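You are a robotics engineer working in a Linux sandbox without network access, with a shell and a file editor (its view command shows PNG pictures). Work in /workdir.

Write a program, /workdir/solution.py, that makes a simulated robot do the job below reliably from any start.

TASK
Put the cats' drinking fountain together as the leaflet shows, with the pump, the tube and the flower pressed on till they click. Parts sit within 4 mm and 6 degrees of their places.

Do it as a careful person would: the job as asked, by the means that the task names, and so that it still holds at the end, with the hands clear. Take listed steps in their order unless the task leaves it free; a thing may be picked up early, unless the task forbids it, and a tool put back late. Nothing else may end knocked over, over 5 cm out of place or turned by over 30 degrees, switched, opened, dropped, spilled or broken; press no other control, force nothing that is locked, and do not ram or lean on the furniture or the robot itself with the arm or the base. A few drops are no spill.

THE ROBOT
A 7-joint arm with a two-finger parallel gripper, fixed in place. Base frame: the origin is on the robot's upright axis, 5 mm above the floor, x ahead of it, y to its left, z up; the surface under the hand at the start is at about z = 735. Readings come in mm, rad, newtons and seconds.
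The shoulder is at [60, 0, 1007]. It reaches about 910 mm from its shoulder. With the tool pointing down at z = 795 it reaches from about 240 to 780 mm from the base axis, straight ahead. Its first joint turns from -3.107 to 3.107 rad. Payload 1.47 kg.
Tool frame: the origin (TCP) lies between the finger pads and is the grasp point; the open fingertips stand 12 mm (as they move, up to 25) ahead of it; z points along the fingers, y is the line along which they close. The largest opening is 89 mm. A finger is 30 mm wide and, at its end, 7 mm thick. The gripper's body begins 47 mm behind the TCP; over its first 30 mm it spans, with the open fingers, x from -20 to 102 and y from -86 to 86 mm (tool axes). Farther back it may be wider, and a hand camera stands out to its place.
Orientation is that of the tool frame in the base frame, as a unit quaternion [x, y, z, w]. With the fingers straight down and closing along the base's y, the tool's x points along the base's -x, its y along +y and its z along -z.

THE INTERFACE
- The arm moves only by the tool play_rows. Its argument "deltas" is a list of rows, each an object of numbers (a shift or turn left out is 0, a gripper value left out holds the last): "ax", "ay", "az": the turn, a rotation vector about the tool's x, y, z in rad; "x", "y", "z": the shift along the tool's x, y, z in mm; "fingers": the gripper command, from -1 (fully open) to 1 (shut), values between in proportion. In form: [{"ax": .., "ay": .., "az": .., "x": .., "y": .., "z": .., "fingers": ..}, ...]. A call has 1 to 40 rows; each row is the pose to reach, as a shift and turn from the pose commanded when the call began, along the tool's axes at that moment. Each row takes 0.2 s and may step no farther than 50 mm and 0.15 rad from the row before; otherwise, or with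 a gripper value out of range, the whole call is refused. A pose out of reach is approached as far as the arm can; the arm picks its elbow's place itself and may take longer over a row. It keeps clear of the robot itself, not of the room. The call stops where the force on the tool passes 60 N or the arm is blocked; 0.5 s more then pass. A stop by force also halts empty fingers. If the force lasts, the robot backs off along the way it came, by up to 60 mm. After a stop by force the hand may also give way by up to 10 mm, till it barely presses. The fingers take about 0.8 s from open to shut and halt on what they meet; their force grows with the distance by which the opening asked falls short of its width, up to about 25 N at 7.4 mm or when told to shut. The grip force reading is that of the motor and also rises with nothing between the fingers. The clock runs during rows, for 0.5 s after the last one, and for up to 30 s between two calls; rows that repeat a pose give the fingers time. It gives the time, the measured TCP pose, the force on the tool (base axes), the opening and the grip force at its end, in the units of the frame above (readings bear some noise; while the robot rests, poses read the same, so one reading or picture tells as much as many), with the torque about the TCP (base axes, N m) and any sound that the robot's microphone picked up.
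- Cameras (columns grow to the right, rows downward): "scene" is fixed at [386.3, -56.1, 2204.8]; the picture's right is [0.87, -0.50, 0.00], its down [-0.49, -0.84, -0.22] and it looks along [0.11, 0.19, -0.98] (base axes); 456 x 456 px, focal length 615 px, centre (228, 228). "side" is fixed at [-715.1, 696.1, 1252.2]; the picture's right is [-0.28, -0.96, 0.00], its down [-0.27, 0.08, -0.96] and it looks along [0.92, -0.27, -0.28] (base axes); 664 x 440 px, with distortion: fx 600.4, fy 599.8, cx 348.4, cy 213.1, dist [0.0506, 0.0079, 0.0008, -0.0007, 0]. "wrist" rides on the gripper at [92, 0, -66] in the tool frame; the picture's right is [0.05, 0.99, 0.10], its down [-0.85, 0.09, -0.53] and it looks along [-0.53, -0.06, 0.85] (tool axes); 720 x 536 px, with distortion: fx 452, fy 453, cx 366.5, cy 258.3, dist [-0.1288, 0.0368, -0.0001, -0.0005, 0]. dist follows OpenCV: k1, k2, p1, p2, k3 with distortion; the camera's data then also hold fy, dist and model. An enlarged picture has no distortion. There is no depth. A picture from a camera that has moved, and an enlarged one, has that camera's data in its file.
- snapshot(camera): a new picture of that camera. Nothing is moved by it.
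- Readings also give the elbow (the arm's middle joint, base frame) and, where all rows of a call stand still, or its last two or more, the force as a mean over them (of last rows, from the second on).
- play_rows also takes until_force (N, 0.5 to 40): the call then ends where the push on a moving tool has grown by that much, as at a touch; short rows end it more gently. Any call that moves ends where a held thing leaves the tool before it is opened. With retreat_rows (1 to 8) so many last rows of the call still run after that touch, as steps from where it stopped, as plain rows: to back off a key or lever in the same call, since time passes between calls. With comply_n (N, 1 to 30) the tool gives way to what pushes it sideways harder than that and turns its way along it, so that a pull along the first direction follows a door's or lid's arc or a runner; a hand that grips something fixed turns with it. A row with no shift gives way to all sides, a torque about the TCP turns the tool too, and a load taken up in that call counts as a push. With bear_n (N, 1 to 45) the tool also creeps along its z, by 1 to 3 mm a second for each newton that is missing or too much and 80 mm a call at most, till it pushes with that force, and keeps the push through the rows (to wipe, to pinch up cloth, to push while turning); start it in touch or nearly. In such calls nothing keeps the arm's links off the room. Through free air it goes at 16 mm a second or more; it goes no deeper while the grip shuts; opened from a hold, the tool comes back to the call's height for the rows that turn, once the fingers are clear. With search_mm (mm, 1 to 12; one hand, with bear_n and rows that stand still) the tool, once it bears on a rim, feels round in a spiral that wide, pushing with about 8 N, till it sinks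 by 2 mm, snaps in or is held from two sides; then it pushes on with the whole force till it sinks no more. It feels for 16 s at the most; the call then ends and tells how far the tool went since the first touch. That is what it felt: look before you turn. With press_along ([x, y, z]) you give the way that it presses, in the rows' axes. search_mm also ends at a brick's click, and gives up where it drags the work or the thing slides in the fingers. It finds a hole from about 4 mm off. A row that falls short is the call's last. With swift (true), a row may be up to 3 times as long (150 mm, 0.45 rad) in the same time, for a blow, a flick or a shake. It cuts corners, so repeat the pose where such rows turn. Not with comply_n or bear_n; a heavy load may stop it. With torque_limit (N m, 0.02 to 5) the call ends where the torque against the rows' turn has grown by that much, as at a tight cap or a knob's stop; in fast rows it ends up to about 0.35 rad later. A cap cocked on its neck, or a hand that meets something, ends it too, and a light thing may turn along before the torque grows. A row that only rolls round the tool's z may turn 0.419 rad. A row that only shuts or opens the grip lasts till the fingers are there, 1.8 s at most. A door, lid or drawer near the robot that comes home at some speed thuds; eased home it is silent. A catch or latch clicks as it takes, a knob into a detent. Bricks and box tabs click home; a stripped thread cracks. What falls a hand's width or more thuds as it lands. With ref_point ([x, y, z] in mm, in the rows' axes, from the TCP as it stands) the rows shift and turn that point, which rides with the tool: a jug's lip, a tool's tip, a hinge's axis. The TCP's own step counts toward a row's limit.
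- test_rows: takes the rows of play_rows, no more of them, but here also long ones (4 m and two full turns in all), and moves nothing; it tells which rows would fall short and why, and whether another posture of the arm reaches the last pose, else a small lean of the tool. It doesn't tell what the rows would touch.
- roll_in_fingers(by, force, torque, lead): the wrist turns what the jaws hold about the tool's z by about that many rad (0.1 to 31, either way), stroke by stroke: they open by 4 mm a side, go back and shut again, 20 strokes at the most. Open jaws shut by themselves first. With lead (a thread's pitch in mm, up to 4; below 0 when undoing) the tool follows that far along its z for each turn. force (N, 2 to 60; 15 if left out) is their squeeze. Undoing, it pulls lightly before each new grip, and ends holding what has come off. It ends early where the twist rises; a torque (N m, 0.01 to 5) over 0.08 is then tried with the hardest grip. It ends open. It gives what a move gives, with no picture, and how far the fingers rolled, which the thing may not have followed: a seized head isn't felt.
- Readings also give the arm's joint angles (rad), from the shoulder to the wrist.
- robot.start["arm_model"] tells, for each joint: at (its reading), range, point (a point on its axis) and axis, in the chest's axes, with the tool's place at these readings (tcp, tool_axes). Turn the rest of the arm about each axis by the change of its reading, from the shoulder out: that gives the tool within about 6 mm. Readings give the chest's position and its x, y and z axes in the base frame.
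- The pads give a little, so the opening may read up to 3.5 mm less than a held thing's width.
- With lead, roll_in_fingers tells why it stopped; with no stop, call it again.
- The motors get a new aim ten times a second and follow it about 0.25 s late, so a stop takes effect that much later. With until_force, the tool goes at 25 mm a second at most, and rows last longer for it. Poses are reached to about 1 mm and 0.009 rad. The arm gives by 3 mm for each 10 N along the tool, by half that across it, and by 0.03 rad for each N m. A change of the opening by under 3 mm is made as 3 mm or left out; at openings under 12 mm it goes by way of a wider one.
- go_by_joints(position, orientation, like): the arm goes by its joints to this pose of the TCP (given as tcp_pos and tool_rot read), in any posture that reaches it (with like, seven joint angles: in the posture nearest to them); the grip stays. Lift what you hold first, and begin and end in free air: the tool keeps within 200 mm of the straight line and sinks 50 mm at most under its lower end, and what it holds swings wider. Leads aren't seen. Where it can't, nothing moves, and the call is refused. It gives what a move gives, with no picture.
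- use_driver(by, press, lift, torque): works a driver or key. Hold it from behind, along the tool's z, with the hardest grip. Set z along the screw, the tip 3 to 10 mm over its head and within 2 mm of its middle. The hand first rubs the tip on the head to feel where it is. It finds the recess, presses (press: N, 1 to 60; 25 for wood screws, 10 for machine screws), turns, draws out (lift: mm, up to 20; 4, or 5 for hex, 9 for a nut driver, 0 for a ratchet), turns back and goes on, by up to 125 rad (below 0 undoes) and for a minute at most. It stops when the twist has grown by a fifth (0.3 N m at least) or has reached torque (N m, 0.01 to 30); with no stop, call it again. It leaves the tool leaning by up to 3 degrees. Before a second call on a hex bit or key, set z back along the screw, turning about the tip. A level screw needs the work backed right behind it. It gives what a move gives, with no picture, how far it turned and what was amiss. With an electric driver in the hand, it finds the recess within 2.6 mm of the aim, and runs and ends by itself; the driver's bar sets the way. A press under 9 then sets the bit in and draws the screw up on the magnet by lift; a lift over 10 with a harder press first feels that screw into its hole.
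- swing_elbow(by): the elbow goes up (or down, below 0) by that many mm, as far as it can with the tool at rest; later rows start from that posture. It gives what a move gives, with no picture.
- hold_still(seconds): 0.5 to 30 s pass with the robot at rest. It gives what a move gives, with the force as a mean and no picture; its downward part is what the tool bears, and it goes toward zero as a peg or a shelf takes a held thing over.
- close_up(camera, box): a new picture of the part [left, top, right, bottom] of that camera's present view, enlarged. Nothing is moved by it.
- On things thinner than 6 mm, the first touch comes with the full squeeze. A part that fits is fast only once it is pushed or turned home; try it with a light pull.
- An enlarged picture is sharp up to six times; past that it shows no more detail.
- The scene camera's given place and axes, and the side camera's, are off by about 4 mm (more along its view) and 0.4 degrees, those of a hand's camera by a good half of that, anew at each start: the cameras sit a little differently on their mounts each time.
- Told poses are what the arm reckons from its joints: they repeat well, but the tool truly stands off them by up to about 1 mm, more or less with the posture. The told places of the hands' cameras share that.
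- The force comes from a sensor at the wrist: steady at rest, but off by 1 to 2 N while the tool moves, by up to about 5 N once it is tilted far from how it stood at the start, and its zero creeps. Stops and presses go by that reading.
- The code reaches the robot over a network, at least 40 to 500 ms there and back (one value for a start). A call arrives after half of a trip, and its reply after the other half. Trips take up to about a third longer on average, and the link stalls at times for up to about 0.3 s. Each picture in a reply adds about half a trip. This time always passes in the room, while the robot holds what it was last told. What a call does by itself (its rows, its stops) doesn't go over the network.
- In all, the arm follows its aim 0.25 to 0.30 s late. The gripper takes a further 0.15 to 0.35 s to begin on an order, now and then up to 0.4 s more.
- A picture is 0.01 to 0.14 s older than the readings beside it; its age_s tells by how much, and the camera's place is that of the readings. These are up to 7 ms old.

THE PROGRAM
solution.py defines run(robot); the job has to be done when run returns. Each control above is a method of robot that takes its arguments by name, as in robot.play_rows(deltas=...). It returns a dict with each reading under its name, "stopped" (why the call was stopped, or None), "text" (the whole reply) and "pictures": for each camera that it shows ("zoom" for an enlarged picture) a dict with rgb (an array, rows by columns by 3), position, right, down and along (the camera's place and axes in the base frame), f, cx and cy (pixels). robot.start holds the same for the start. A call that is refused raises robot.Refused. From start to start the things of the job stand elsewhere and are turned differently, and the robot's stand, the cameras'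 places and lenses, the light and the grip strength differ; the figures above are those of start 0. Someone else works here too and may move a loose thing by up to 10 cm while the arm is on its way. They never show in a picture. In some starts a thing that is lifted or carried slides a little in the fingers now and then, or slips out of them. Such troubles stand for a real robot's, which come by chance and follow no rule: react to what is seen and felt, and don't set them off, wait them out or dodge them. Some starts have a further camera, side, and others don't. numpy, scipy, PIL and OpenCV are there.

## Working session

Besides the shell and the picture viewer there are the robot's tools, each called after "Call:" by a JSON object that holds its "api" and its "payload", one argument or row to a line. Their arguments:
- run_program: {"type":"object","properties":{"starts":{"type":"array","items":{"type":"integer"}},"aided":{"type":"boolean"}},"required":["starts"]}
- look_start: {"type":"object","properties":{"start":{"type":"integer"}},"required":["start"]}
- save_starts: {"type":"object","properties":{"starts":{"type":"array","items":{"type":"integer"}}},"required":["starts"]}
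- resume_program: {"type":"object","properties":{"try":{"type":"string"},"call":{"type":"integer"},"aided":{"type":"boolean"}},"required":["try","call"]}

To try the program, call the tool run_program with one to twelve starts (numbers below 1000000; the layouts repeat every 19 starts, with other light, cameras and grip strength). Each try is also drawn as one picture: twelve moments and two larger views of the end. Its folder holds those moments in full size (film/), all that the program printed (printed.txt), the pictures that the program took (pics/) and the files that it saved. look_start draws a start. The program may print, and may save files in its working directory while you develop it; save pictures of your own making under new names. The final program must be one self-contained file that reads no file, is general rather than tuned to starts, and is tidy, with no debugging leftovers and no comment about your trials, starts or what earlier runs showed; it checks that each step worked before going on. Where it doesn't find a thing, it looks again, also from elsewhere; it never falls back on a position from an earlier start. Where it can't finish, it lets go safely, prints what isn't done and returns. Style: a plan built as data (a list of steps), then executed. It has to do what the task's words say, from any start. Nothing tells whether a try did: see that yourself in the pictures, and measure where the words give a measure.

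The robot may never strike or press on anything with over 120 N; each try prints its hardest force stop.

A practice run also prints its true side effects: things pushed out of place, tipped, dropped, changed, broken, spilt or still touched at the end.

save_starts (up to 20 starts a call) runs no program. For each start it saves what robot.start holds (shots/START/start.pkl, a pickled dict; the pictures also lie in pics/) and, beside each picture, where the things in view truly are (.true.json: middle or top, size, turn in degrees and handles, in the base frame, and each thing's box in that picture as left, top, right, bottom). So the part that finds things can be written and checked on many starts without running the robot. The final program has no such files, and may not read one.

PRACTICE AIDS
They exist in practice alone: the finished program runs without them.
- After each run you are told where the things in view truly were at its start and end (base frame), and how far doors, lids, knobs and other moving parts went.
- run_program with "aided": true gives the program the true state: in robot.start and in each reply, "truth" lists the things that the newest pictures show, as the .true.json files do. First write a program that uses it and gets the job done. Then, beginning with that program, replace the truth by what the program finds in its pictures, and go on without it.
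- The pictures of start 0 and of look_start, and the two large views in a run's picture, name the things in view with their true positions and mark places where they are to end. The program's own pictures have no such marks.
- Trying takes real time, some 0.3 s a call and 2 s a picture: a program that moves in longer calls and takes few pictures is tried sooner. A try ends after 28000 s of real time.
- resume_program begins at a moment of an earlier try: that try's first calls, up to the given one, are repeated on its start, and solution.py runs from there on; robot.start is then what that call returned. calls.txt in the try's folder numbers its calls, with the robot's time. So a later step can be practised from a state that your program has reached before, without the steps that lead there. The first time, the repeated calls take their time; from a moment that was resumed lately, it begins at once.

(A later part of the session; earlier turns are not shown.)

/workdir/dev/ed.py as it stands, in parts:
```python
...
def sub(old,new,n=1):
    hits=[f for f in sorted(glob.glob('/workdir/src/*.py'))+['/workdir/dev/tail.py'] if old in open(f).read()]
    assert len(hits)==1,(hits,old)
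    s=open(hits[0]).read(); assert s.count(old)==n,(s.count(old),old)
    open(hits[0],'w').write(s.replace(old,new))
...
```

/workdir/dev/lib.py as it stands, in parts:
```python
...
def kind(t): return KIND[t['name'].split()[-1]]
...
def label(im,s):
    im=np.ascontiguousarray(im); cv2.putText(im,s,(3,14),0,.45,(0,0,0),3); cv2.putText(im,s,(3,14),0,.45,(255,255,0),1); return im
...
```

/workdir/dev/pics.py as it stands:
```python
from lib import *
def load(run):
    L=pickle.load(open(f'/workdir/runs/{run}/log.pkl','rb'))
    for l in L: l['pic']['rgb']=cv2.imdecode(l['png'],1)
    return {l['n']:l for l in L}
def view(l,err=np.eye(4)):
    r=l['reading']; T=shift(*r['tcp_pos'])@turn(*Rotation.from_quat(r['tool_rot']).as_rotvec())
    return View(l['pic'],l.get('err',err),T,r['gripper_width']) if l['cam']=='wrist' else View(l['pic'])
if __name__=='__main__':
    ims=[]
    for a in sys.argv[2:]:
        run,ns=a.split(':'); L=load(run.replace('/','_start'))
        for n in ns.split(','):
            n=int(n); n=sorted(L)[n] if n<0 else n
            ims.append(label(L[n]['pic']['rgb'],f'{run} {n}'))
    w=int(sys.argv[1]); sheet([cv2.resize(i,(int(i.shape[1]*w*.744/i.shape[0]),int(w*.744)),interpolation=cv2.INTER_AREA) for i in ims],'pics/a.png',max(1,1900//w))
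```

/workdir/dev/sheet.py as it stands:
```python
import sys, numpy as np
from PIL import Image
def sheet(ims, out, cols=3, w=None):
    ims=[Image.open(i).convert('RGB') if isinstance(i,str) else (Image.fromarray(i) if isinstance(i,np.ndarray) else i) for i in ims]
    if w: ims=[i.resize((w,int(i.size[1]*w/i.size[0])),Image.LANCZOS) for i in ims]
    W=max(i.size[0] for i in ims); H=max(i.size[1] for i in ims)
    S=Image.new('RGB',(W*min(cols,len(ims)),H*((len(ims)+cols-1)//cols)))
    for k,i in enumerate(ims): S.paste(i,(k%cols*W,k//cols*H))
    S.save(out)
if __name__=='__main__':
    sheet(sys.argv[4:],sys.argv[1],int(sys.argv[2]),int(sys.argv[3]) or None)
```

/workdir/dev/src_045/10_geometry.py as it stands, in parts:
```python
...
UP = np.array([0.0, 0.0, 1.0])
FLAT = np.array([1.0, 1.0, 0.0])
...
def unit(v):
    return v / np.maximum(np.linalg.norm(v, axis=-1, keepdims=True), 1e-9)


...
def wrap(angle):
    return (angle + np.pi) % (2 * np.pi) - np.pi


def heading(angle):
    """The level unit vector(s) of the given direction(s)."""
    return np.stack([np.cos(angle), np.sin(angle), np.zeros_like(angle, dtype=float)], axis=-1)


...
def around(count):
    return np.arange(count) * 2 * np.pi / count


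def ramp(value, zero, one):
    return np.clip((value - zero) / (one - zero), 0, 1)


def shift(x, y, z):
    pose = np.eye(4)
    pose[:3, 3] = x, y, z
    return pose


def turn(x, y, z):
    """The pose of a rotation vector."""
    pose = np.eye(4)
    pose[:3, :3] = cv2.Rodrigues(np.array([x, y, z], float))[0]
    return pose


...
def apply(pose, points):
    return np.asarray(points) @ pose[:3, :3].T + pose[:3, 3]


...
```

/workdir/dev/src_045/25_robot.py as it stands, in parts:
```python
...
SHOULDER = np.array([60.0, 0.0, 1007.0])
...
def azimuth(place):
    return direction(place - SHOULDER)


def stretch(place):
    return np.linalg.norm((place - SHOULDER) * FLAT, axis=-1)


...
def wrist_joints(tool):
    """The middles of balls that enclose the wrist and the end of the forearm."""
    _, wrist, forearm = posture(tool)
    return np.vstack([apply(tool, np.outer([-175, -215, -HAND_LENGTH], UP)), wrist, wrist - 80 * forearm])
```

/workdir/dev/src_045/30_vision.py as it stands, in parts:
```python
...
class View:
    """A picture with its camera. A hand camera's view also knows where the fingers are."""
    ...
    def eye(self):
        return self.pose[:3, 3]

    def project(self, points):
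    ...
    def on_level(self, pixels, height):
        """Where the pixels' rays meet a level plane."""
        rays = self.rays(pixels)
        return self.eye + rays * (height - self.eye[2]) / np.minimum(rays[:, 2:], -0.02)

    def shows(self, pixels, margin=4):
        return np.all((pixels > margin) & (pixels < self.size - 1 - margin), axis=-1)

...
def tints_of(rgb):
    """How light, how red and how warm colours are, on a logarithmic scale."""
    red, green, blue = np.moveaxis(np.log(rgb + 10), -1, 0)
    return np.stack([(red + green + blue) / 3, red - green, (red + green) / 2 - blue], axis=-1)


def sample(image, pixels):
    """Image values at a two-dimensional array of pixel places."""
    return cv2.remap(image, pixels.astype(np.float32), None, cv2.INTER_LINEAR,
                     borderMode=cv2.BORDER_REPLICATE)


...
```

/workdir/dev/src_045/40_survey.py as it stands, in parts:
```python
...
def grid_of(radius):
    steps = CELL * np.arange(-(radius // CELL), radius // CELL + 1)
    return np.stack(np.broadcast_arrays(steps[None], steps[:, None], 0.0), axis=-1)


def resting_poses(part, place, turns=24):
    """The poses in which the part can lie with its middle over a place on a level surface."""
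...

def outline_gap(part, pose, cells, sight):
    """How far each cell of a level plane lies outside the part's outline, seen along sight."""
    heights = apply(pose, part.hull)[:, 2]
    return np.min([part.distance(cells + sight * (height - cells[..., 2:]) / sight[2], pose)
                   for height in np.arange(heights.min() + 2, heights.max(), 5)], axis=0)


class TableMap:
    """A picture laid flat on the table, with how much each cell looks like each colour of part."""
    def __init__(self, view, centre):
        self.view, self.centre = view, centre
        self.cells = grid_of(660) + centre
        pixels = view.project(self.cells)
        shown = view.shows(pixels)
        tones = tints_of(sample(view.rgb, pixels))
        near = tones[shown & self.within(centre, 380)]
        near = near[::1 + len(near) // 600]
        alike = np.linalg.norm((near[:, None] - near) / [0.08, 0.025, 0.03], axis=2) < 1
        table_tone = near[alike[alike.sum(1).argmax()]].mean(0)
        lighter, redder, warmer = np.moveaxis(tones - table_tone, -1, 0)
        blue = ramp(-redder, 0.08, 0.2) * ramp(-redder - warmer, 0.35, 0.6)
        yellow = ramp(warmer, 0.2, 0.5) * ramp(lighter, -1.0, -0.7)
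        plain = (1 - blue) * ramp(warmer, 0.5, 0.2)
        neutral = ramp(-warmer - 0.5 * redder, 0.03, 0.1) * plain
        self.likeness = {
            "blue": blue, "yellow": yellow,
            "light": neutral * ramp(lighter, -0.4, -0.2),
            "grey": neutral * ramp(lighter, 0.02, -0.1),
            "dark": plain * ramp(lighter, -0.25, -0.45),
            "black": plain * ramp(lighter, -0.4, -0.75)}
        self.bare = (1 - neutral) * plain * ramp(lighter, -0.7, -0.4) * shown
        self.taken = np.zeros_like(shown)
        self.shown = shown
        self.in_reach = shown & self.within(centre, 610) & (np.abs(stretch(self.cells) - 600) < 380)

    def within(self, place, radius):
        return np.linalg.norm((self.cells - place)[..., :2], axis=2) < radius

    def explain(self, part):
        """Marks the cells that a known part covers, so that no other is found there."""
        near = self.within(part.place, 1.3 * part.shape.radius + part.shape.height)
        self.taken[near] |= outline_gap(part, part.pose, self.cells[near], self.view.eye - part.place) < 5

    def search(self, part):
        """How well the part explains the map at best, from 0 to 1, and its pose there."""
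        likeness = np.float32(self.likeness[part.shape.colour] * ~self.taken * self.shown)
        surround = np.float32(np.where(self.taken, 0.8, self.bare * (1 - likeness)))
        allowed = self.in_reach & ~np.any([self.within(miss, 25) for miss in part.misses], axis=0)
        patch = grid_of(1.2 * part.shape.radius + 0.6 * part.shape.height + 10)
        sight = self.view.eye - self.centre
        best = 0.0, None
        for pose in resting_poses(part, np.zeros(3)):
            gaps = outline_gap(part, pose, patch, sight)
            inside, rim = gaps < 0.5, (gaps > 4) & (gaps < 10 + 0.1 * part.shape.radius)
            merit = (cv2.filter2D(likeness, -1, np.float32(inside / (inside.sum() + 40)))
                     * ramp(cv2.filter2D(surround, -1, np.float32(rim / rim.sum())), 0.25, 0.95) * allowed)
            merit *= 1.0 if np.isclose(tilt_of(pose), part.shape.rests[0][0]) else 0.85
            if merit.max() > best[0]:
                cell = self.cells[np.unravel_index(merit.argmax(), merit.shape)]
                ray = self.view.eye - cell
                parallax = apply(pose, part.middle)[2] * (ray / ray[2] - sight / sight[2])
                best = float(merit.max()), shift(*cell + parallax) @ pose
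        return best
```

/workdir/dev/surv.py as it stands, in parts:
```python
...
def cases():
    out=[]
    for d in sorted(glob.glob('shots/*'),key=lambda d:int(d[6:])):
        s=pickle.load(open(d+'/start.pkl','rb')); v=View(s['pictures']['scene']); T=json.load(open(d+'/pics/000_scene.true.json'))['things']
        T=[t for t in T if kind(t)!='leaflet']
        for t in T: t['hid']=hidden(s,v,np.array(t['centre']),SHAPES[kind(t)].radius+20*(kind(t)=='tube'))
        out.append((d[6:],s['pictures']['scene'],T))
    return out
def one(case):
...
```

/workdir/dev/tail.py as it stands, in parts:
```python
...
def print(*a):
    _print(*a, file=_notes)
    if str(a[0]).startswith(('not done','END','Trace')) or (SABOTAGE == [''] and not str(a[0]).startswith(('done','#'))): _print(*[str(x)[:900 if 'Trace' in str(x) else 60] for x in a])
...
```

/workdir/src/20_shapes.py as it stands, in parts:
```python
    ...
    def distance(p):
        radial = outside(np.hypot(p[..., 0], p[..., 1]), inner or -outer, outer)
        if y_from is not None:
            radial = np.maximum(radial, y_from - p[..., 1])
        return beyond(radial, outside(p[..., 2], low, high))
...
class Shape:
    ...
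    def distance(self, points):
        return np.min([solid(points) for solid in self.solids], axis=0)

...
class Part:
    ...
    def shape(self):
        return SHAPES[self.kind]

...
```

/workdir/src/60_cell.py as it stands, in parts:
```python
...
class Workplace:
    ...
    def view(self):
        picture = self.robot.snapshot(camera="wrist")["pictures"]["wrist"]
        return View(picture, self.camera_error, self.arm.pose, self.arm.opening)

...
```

View /workdir/pics/a.png

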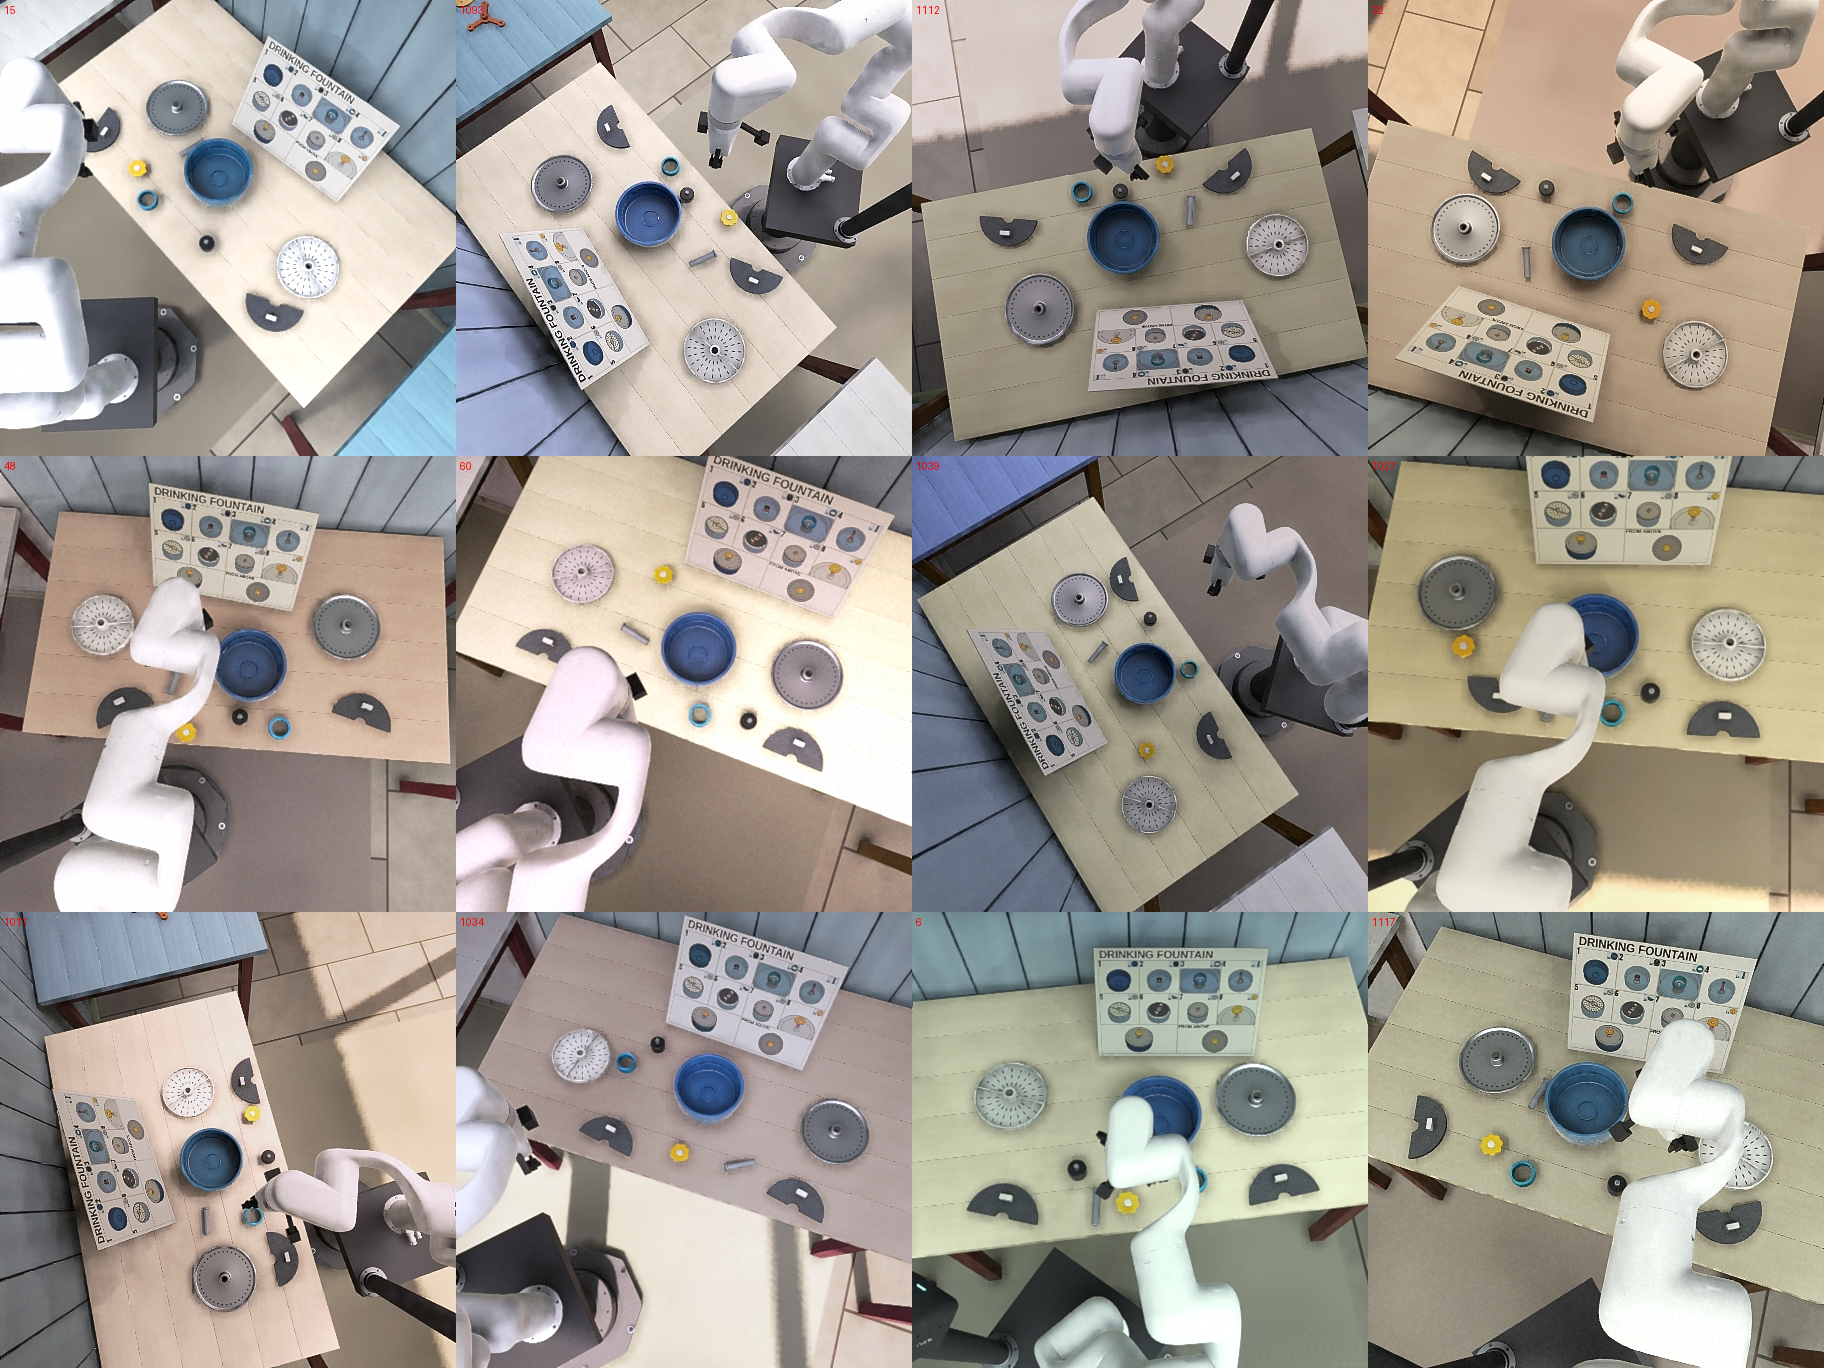

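```bash
cd /workdir && cat dev/lib.py && cat > dev/maps.py <<'E'
from pics import *
import json
ims=[]
for n in sys.argv[1:]:
    d=f'shots/{n}'; s=pickle.load(open(d+'/start.pkl','rb')); v=View(s['pictures']['scene']); T=json.load(open(d+'/pics/000_scene.true.json'))['things']
    z=min(t['foot_top_z'][0] for t in T if kind(t)!='leaflet'); c=v.on_level([v.size/2],z)[0]
    m=TableMap(v,c); rgb=sample(v.rgb,v.project(m.cells))*(0.5+0.5*m.in_reach[...,None])
    L=m.likeness
    a=np.dstack([L['grey'],m.bare,L['blue']])*255; b=np.dstack([L['light'],L['dark'],L['black']])*255
    ims+= [label(cv2.resize(np.uint8(x),(310,310),interpolation=cv2.INTER_AREA),n) for x in (rgb,a,b)]
sheet(ims,'pics/a.png',6)
E
python3 dev/maps.py 15 1093 1112 32 48 60 1039 1027 1011 1034
```

```text
import glob, pickle, sys, time, numpy as np
sys.path.insert(0,'/workdir/dev')
from sheet import sheet
for f in sorted(glob.glob('/workdir/src/*.py')): exec(compile(open(f).read(),f,'exec'),globals())
np.set_printoptions(suppress=True, precision=2, linewidth=200)
KIND={'bowl':'bowl','sleeve':'sponge','basket':'basket','filter':'filter','dish':'dish','pump':'pump','tube':'tube','spout':'flower','leaflet':'leaflet'}
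def kind(t): return KIND[t['name'].split()[-1]]
def true_part(t,s,Z=None):
    k=kind(t); p=Part(k,scale=s); y=np.radians(t['yaw'])
    R=turn(0,0,y)@turn(0,np.radians(92.6 if t['tilt']==93 else t['tilt']),0)
    m=p.middle.copy()
    if k=='filter': m[1]=42.65*s
    p.pose=shift(*t['centre'])@R@shift(*-m)
    if Z is not None: p.pose[2,3]=Z+(12.7*s if t['tilt']>80 else 0)
    return p
def draw(view,items,crop=True,size=400):
    im=view.rgb.astype(np.uint8); P=[]
    for part,pose,others in items: P.append(visible_edges(view,part,pose,others)[1])
    P=np.vstack(P)
    if crop and len(P):
        c=(P.min(0)+P.max(0))/2; h=(P.max(0)-P.min(0)).max()/2*1.15+4
    else: c=view.size/2; h=view.size.max()/2
    k=size/2/h
    im=cv2.warpAffine(im,np.array([[k,0,size/2-k*c[0]],[0,k,size/2-k*c[1]]]),(size,size),flags=cv2.INTER_CUBIC)
    for u in (P-c)*k+size/2: cv2.circle(im,tuple(np.int32(u*16)),14,(255,0,0),-1,cv2.LINE_AA,4)
    return im
def label(im,s):
    im=np.ascontiguousarray(im); cv2.putText(im,s,(3,14),0,.45,(0,0,0),3); cv2.putText(im,s,(3,14),0,.45,(255,255,0),1); return im
def note(*a): pass
```

View /workdir/pics/a.png

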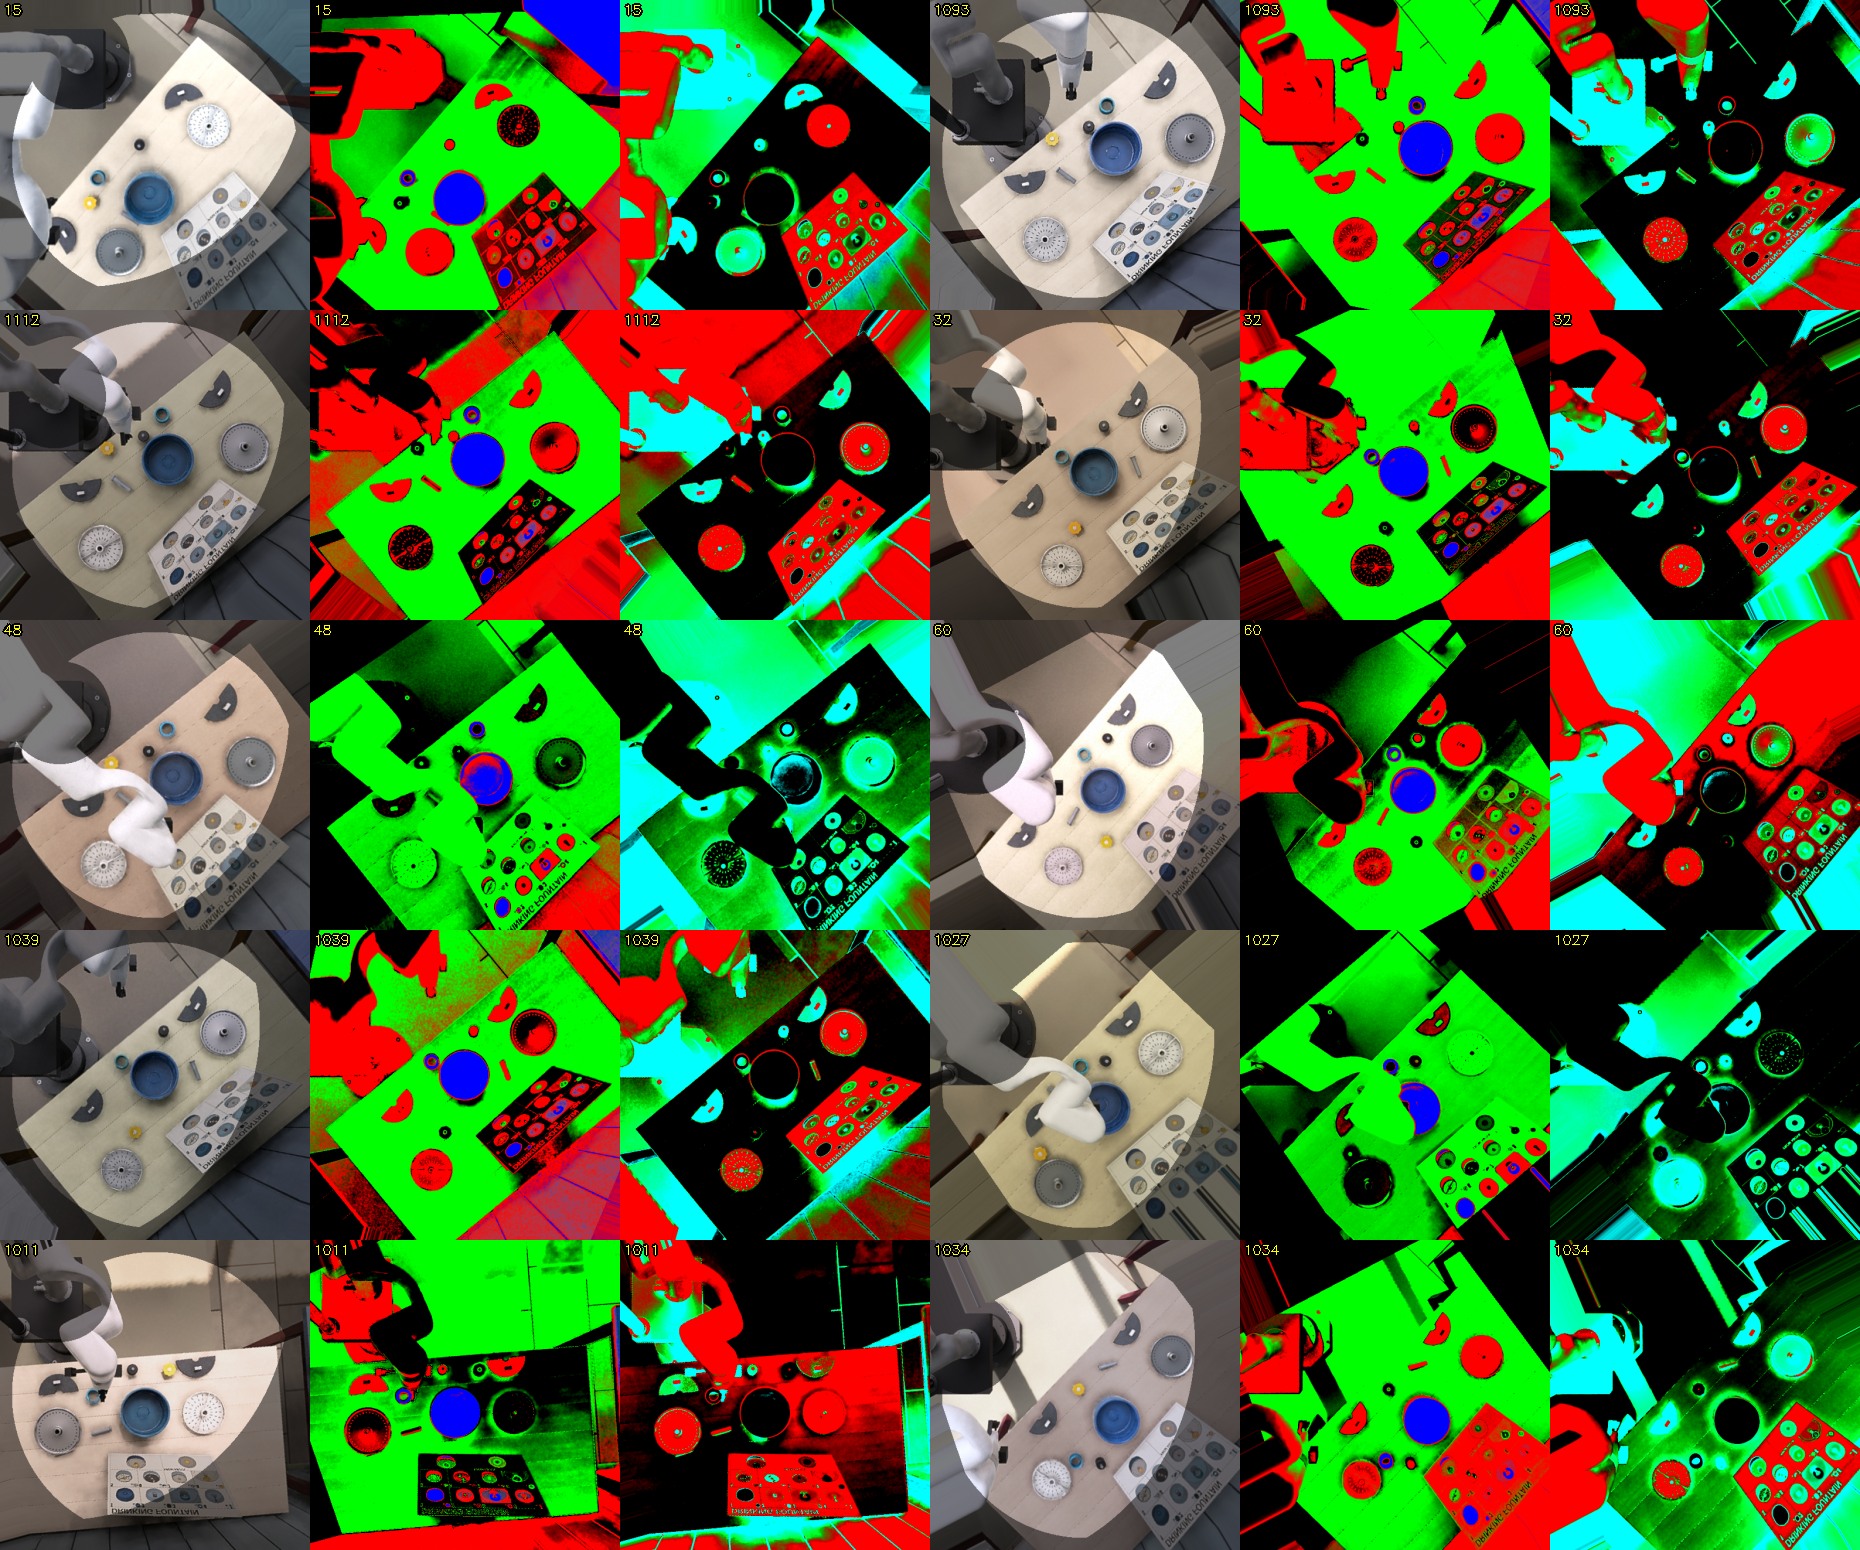

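```bash
cd /workdir && cat > dev/t20.py <<'E'
from surv import *
C=cases()
for c in C:
    if c[0] in ('15','1093','1112','32','1039','60','1011','1034','6','1117'): print(c[0],' '.join('%s:%.2f%s'%(x[1],x[2],'' if x[3] else '(X)') for x in one(c)))
A=[];B=[]
for name,pic,T in C:
    v=View(pic); c=v.on_level([v.size/2],735)[0]; b=[np.array(t['centre']) for t in T if kind(t)=='bowl']
    for t in T:
        p=np.array(t['centre']); A.append((wrap(azimuth(p)-azimuth(c)),stretch(p),wrap(azimuth(p)-azimuth(b[0])) if b else 0))
    if b: B.append(np.linalg.norm((b[0]-c)[:2]))
A=np.array(A); print(np.percentile(A,[0,2,10,50,90,98,100],axis=0)); print(np.percentile(B,[0,50,90,100]))
E
OMP_NUM_THREADS=1 python3 dev/t20.py; grep -n "def azimuth" -A8 src/*.py
```

```text
6 dish:0.93 basket:0.88 filter:0.91 filter:0.89 sponge:0.28(X)
15 bowl:0.37(X) dish:0.96 basket:0.97 filter:0.91 flower:0.55 sponge:0.47 pump:0.79 tube:0.29
32 bowl:0.42 dish:0.31(X) basket:0.88 filter:0.92 filter:0.71 flower:0.56 sponge:0.44 pump:0.57 tube:0.73
60 dish:0.58(X) filter:0.54 filter:0.18(X) flower:0.73 sponge:0.68 pump:0.27
1011 bowl:0.38 dish:0.43 basket:0.36(X) filter:0.71 filter:0.40(X) flower:0.57 tube:0.34
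1034 bowl:0.33 dish:0.95 basket:0.47 filter:0.70(X) filter:0.66(X) flower:0.58 sponge:0.27(X) pump:0.54(X) tube:0.79
1039 bowl:0.40 dish:0.75(X) basket:0.76 filter:0.94 filter:0.75 flower:0.76 sponge:0.36 pump:0.77 tube:0.80
1093 bowl:0.37(X) dish:0.96 basket:0.83 filter:0.92 filter:0.85 flower:0.65 sponge:0.40 pump:0.74 tube:0.76
1112 bowl:0.36(X) dish:0.71 basket:0.92 filter:0.88 filter:0.78 flower:0.54 sponge:0.31 tube:0.60
1117 dish:0.10(X) filter:0.51(X) filter:0.51(X) flower:0.36 sponge:0.37 tube:0.35(X)
[[ -0.76 301.11  -0.75]
 [ -0.62 320.36  -0.63]
 [ -0.45 413.09  -0.49]
 [  0.1  589.64   0.  ]
 [  0.65 749.24   0.58]
 [  0.76 832.88   0.77]
 [  0.92 872.55   0.9 ]]
[  5.51  86.87 137.74 191.8 ]
src/25_robot.py:9:def azimuth(place):
src/25_robot.py-10-    return direction(place - SHOULDER)
src/25_robot.py-11-
src/25_robot.py-12-
src/25_robot.py-13-def stretch(place):
src/25_robot.py-14-    return np.linalg.norm((place - SHOULDER) * FLAT, axis=-1)
src/25_robot.py-15-
src/25_robot.py-16-
src/25_robot.py-17-def pointing_down(yaw, lean=0.0):
```

```bash
cd /workdir && grep -h "spot bowl" runs/046_start6*/notes.txt | head -12; cat > dev/t21.py <<'E'
from surv import *
C=[c for c in cases() if c[0]=='1093'][0]
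name,pic,T=C; v=View(pic); z=min(t['foot_top_z'][0] for t in T); c=v.on_level([v.size/2],z)[0]
m=TableMap(v,c); p=Part('bowl'); q,p.pose=m.search(p); print(q,p.place,[(t['name'],t['centre'],t['size']) for t in T])
E
python3 dev/t21.py
```

```text
    spot bowl 0.84 [600.8 185.1 774. ]
    spot bowl 0.42 [417.1 542.8 774. ]
    spot bowl 0.78 [612.8 355.7 774. ]
    spot bowl 0.33 [580.6 227.4 774. ]
    spot bowl 0.31 [614.7 316.3 774. ]
    spot bowl 0.91 [687.2 310.8 774. ]
    spot bowl 0.91 [640.1 220.6 774. ]
    spot bowl 0.37 [581.  263.4 774. ]
    spot bowl 0.47 [277.9 585.5 774. ]
    spot bowl 0.75 [612.1 152.6 774. ]
0.3146883547306061 [590.11 220.53 767.  ] [('fountain bowl', [544.0, 265.0, 774.0], [209.0, 209.0, 84.0]), ('sponge sleeve', [517.0, 70.0, 745.0], [63.0, 63.0, 26.0]), ('filter basket', [257.0, 631.0, 747.0], [188.0, 188.0, 30.0]), ('charcoal filter', [176.0, 395.0, 746.0], [178.0, 86.0, 28.0]), ('charcoal filter', [760.0, -26.0, 746.0], [178.0, 86.0, 28.0]), ('drinking dish', [867.0, 206.0, 749.0], [209.0, 209.0, 34.0]), ('fountain pump', [440.0, 162.0, 755.0], [47.0, 47.0, 47.0]), ('riser tube', [347.0, 363.0, 743.0], [27.0, 27.0, 92.0]), ('flower spout', [288.0, 212.0, 746.0], [56.0, 56.0, 29.0])]
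```

```bash
cd /workdir && cat >> dev/t21.py <<'E'
p.scale=1.074
likeness=np.float32(m.likeness['blue']); surround=np.float32(m.bare*(1-likeness))
patch = grid_of(1.2 * 97 + 0.6 * 78 + 10); sight=v.eye-c
pose=resting_poses(p,np.zeros(3))[0]; gaps=outline_gap(p,pose,patch,sight)
inside, rim = gaps < 0.5, (gaps > 4) & (gaps < 10 + 0.1 * 97)
a=cv2.filter2D(likeness, -1, np.float32(inside / (inside.sum() + 40))); b=cv2.filter2D(surround, -1, np.float32(rim / rim.sum()))
i=np.unravel_index(a.argmax(),a.shape); print(a[i],b[i],m.cells[i],m.in_reach[i],sight)
f=lambda x: cv2.resize(np.uint8(np.dstack([x]*3)*255.),(400,400))
sheet([f(x) for x in (inside,rim,likeness,surround,a.clip(0,1),b.clip(0,1),m.in_reach)],'pics/a.png',4)
E
python3 dev/t21.py
```

```text
0.3146883547306061 [590.11 220.53 767.  ] [('fountain bowl', [544.0, 265.0, 774.0], [209.0, 209.0, 84.0]), ('sponge sleeve', [517.0, 70.0, 745.0], [63.0, 63.0, 26.0]), ('filter basket', [257.0, 631.0, 747.0], [188.0, 188.0, 30.0]), ('charcoal filter', [176.0, 395.0, 746.0], [178.0, 86.0, 28.0]), ('charcoal filter', [760.0, -26.0, 746.0], [178.0, 86.0, 28.0]), ('drinking dish', [867.0, 206.0, 749.0], [209.0, 209.0, 34.0]), ('fountain pump', [440.0, 162.0, 755.0], [47.0, 47.0, 47.0]), ('riser tube', [347.0, 363.0, 743.0], [27.0, 27.0, 92.0]), ('flower spout', [288.0, 212.0, 746.0], [56.0, 56.0, 29.0])]
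0.98942304 0.42400354 [555.57 249.14 728.  ] True [ -58.87  292.26 1195.  ]
```

View /workdir/pics/a.png

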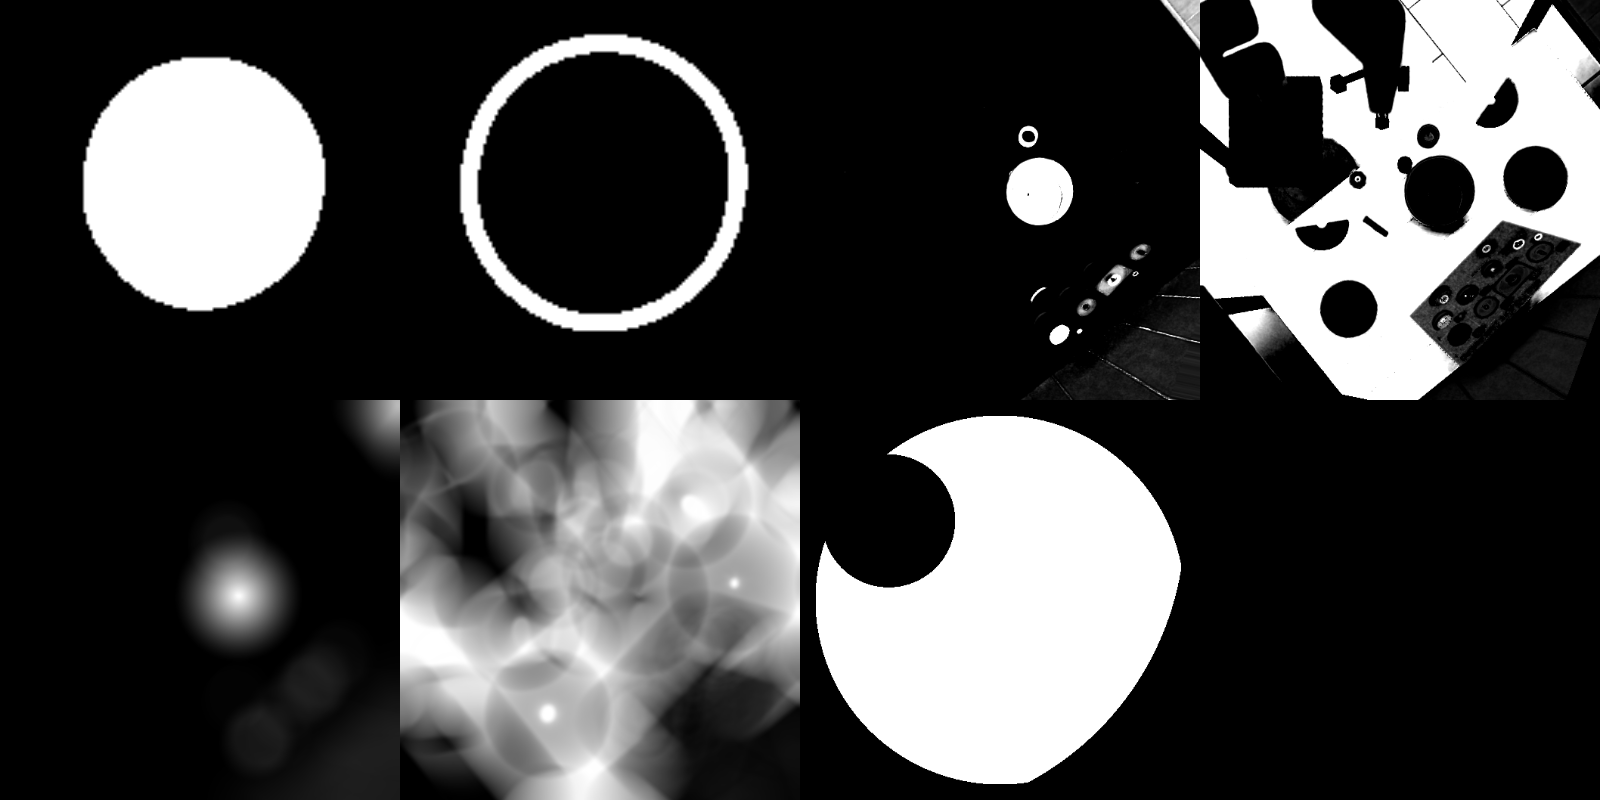

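```bash
cd /workdir && cp -r src dev/src_046 && cat > dev/t22.py <<'E'
from surv import *
C=cases(); D=[]
for name,pic,T in C:
    v=View(pic); z=min(t['foot_top_z'][0] for t in T); c=v.on_level([v.size/2],z)[0]
    ring=np.vstack([np.array(t['centre'])*FLAT+z*UP+(max(t['size'])/2+25)*heading(around(40)) for t in T if not t['hid']])
    true=np.median(tints_of(sample(v.rgb,v.project(ring[None])))[0],0)
    cells=grid_of(400)+c; px=v.project(cells); rgb=sample(v.rgb,px)
    s=pickle.load(open(f'shots/{name}/start.pkl','rb'))
    few=cells[::4,::4]; 
    Tt=shift(*s['tcp_pos'])@turn(*Rotation.from_quat(s['tool_rot']).as_rotvec())
    chain=np.array([SHOULDER,s['elbow'],wrist_joints(Tt)[3],wrist_joints(Tt)[2],Tt[:3,3],apply(Tt,[92,0,-80])])
    pts=np.vstack([np.linspace(a,b,8) for a,b in zip(chain,chain[1:])]); d=unit(v.eye-few)
    free=np.linalg.norm(np.cross(pts[:,None,None]-few,d),axis=-1).min(0)>65
    D.append((name,true,few-c,rgb[::4,::4],v.shows(px)[::4,::4]&free,np.mean(sample(v.rgb,v.project(ring[None]))[0].max(1)>250)))
print('clipped',[(d[0],round(d[5],2)) for d in D if d[5]>0.1])
for R in (380,300,240):
  for tol in ([0.08,0.025,0.03],[0.15,0.025,0.03],[0.3,0.025,0.03],[0.3,0.04,0.05]):
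    bad=[]
    for name,true,cells,rgb,ok,_ in D:
        near=tints_of(rgb)[ok&(np.linalg.norm(cells,axis=2)<R)]; near=near[::1+len(near)//600]
        alike=np.linalg.norm((near[:,None]-near)/tol,axis=2)<1; t=near[alike[alike.sum(1).argmax()]].mean(0); e=t-true
        if abs(e[0])>0.15 or abs(e[2]+0.5*e[1])>0.035: bad.append('%s(%.2f %.2f)'%(name,e[0],e[2]+0.5*e[1]))
    print(R,tol,*bad)
E
OMP_NUM_THREADS=1 python3 dev/t22.py
```

```text
clipped [('15', np.float64(0.12)), ('60', np.float64(0.68)), ('1021', np.float64(0.26)), ('1047', np.float64(0.15)), ('1060', np.float64(0.23))]
380 [0.08, 0.025, 0.03] 60(-0.13 0.12) 1011(-0.42 0.06) 1068(-0.28 -0.04) 1089(-0.53 -0.12)
380 [0.15, 0.025, 0.03] 60(-0.14 0.13) 1011(-0.42 0.06) 1052(-0.38 -0.08) 1068(-0.30 -0.04)
380 [0.3, 0.025, 0.03] 60(-0.16 0.13) 1011(-0.37 0.05) 1052(-0.40 -0.08)
380 [0.3, 0.04, 0.05] 60(-0.15 0.12) 1011(0.05 -0.05) 1047(-0.15 0.01) 1068(-0.17 -0.01) 1071(-0.16 -0.00) 1086(-0.16 0.01)
300 [0.08, 0.025, 0.03] 60(-0.11 0.12) 1011(-0.40 0.06) 1068(-0.30 -0.04)
300 [0.15, 0.025, 0.03] 60(-0.12 0.12) 1068(-0.34 -0.03)
300 [0.3, 0.025, 0.03] 60(-0.13 0.12) 1011(-0.29 0.05) 1068(-0.19 -0.02)
300 [0.3, 0.04, 0.05] 60(-0.11 0.11) 1011(0.07 -0.05) 1068(-0.17 -0.01) 1086(-0.16 0.01)
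240 [0.08, 0.025, 0.03] 60(-0.14 0.12)
240 [0.15, 0.025, 0.03] 60(-0.13 0.12)
240 [0.3, 0.025, 0.03] 60(-0.12 0.11)
240 [0.3, 0.04, 0.05] 60(-0.14 0.12) 1011(0.08 -0.04)
```

```bash
cd /workdir/dev && cat ed.py && python3 - <<'E'
from ed import *
sub('''def outline_gap(part, pose, cells, sight):
    """How far each cell of a level plane lies outside the part's outline, seen along sight."""
    heights = apply(pose, part.hull)[:, 2]
    return np.min([part.distance(cells + sight * (height - cells[..., 2:]) / sight[2], pose)
''','''def outline_gap(part, pose, cells, eye):
    """How far each cell of a level plane lies outside the part's outline, seen from the eye."""
    heights, sight = apply(pose, part.hull)[:, 2], eye - cells
    return np.min([part.distance(cells + sight * (height - cells[..., 2:]) / sight[..., 2:], pose)
''')
sub('''        tones = tints_of(sample(view.rgb, pixels))
        near = tones[shown & self.within(centre, 380)]
''','''        colours = sample(view.rgb, pixels)
        tones = tints_of(colours)
        glare = ramp(cv2.erode(colours.max(2), np.ones((5, 5))), 240, 250)
        near = tones[shown & self.within(centre, 240)]
''')
sub('[0.08, 0.025, 0.03]','[0.15, 0.025, 0.03]')
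sub('0.03, 0.1) * plain\n','0.03, 0.1) * plain * (1 - glare)\n')
sub('''"grey": neutral * ramp(lighter, 0.02, -0.1),''','''"grey": neutral * (0.6 + 0.4 * ramp(lighter, 0.02, -0.1)),''')
sub('self.cells[near], self.view.eye - part.place) < 5','self.cells[near], self.view.eye) < 5')
sub('grid_of(1.2 * part.shape.radius + 0.6 * part.shape.height + 10)','grid_of(1.4 * part.shape.radius + 0.6 * part.shape.height + 10)')
sub('''            inside, rim = gaps < 0.5, (gaps > 4) & (gaps < 10 + 0.1 * part.shape.radius)
''','''            inside, rim = gaps < 0.5, (gaps > 4 + 0.05 * part.shape.radius) & (gaps < 10 + 0.2 * part.shape.radius)
''')
E
grep -n "outline_gap" ../src/*.py; cd ..; time OMP_NUM_THREADS=1 python3 dev/surv.py
```

```text
import glob
def sub(old,new,n=1):
    hits=[f for f in sorted(glob.glob('/workdir/src/*.py'))+['/workdir/dev/tail.py'] if old in open(f).read()]
    assert len(hits)==1,(hits,old)
    s=open(hits[0]).read(); assert s.count(old)==n,(s.count(old),old)
    open(hits[0],'w').write(s.replace(old,new))
def between(a,b,new):
    hits=[f for f in sorted(glob.glob('/workdir/src/*.py'))+['/workdir/dev/tail.py'] if a in open(f).read()]
    assert len(hits)==1,(hits,a)
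    s=open(hits[0]).read(); assert s.count(a)==1,a; i=s.index(a); j=s.index(b,i+1) if b else len(s)
    open(hits[0],'w').write(s[:i]+new+s[j:])
../src/40_survey.py:22:def outline_gap(part, pose, cells, eye):
../src/40_survey.py:66:        self.taken[near] |= outline_gap(part, part.pose, self.cells[near], self.view.eye) < 5
../src/40_survey.py:77:            gaps = outline_gap(part, pose, patch, sight)
bowl 139 low 1114:0.70 1011:0.71 1104:0.78 1039:0.79 32:0.79 | wrong  | on arm 0
dish 150 low 1011:0.59 32:0.71 1001:0.73 1061:0.78 1039:0.81 | wrong 25:0.28 48:0.26 1051:0.29 | on arm 0
basket 147 low 8:0.47 45:0.62 1003:0.69 9:0.70 10:0.74 | wrong 25:0.00 1027:0.00 1051:0.05 | on arm 0
filter 272 low 1074:0.61 1011:0.62 1074:0.62 1001:0.67 59:0.68 | wrong 1051:0.54 | on arm 0
flower 139 low 1027:0.28 1099:0.49 1026:0.50 1119:0.54 36:0.54 | wrong  | on arm 0
sponge 144 low 19:0.42 0:0.43 1103:0.44 1026:0.44 48:0.47 | wrong 6:0.28 25:0.51 1051:0.54 | on arm 0
pump 150 low 48:0.49 1017:0.54 10:0.54 1036:0.58 60:0.58 | wrong  | on arm 1
tube 141 low 15:0.37 1080:0.38 1023:0.39 1004:0.46 1042:0.47 | wrong  | on arm 0
real	7m48.153s
user	15m10.161s
sys	0m2.062s
```

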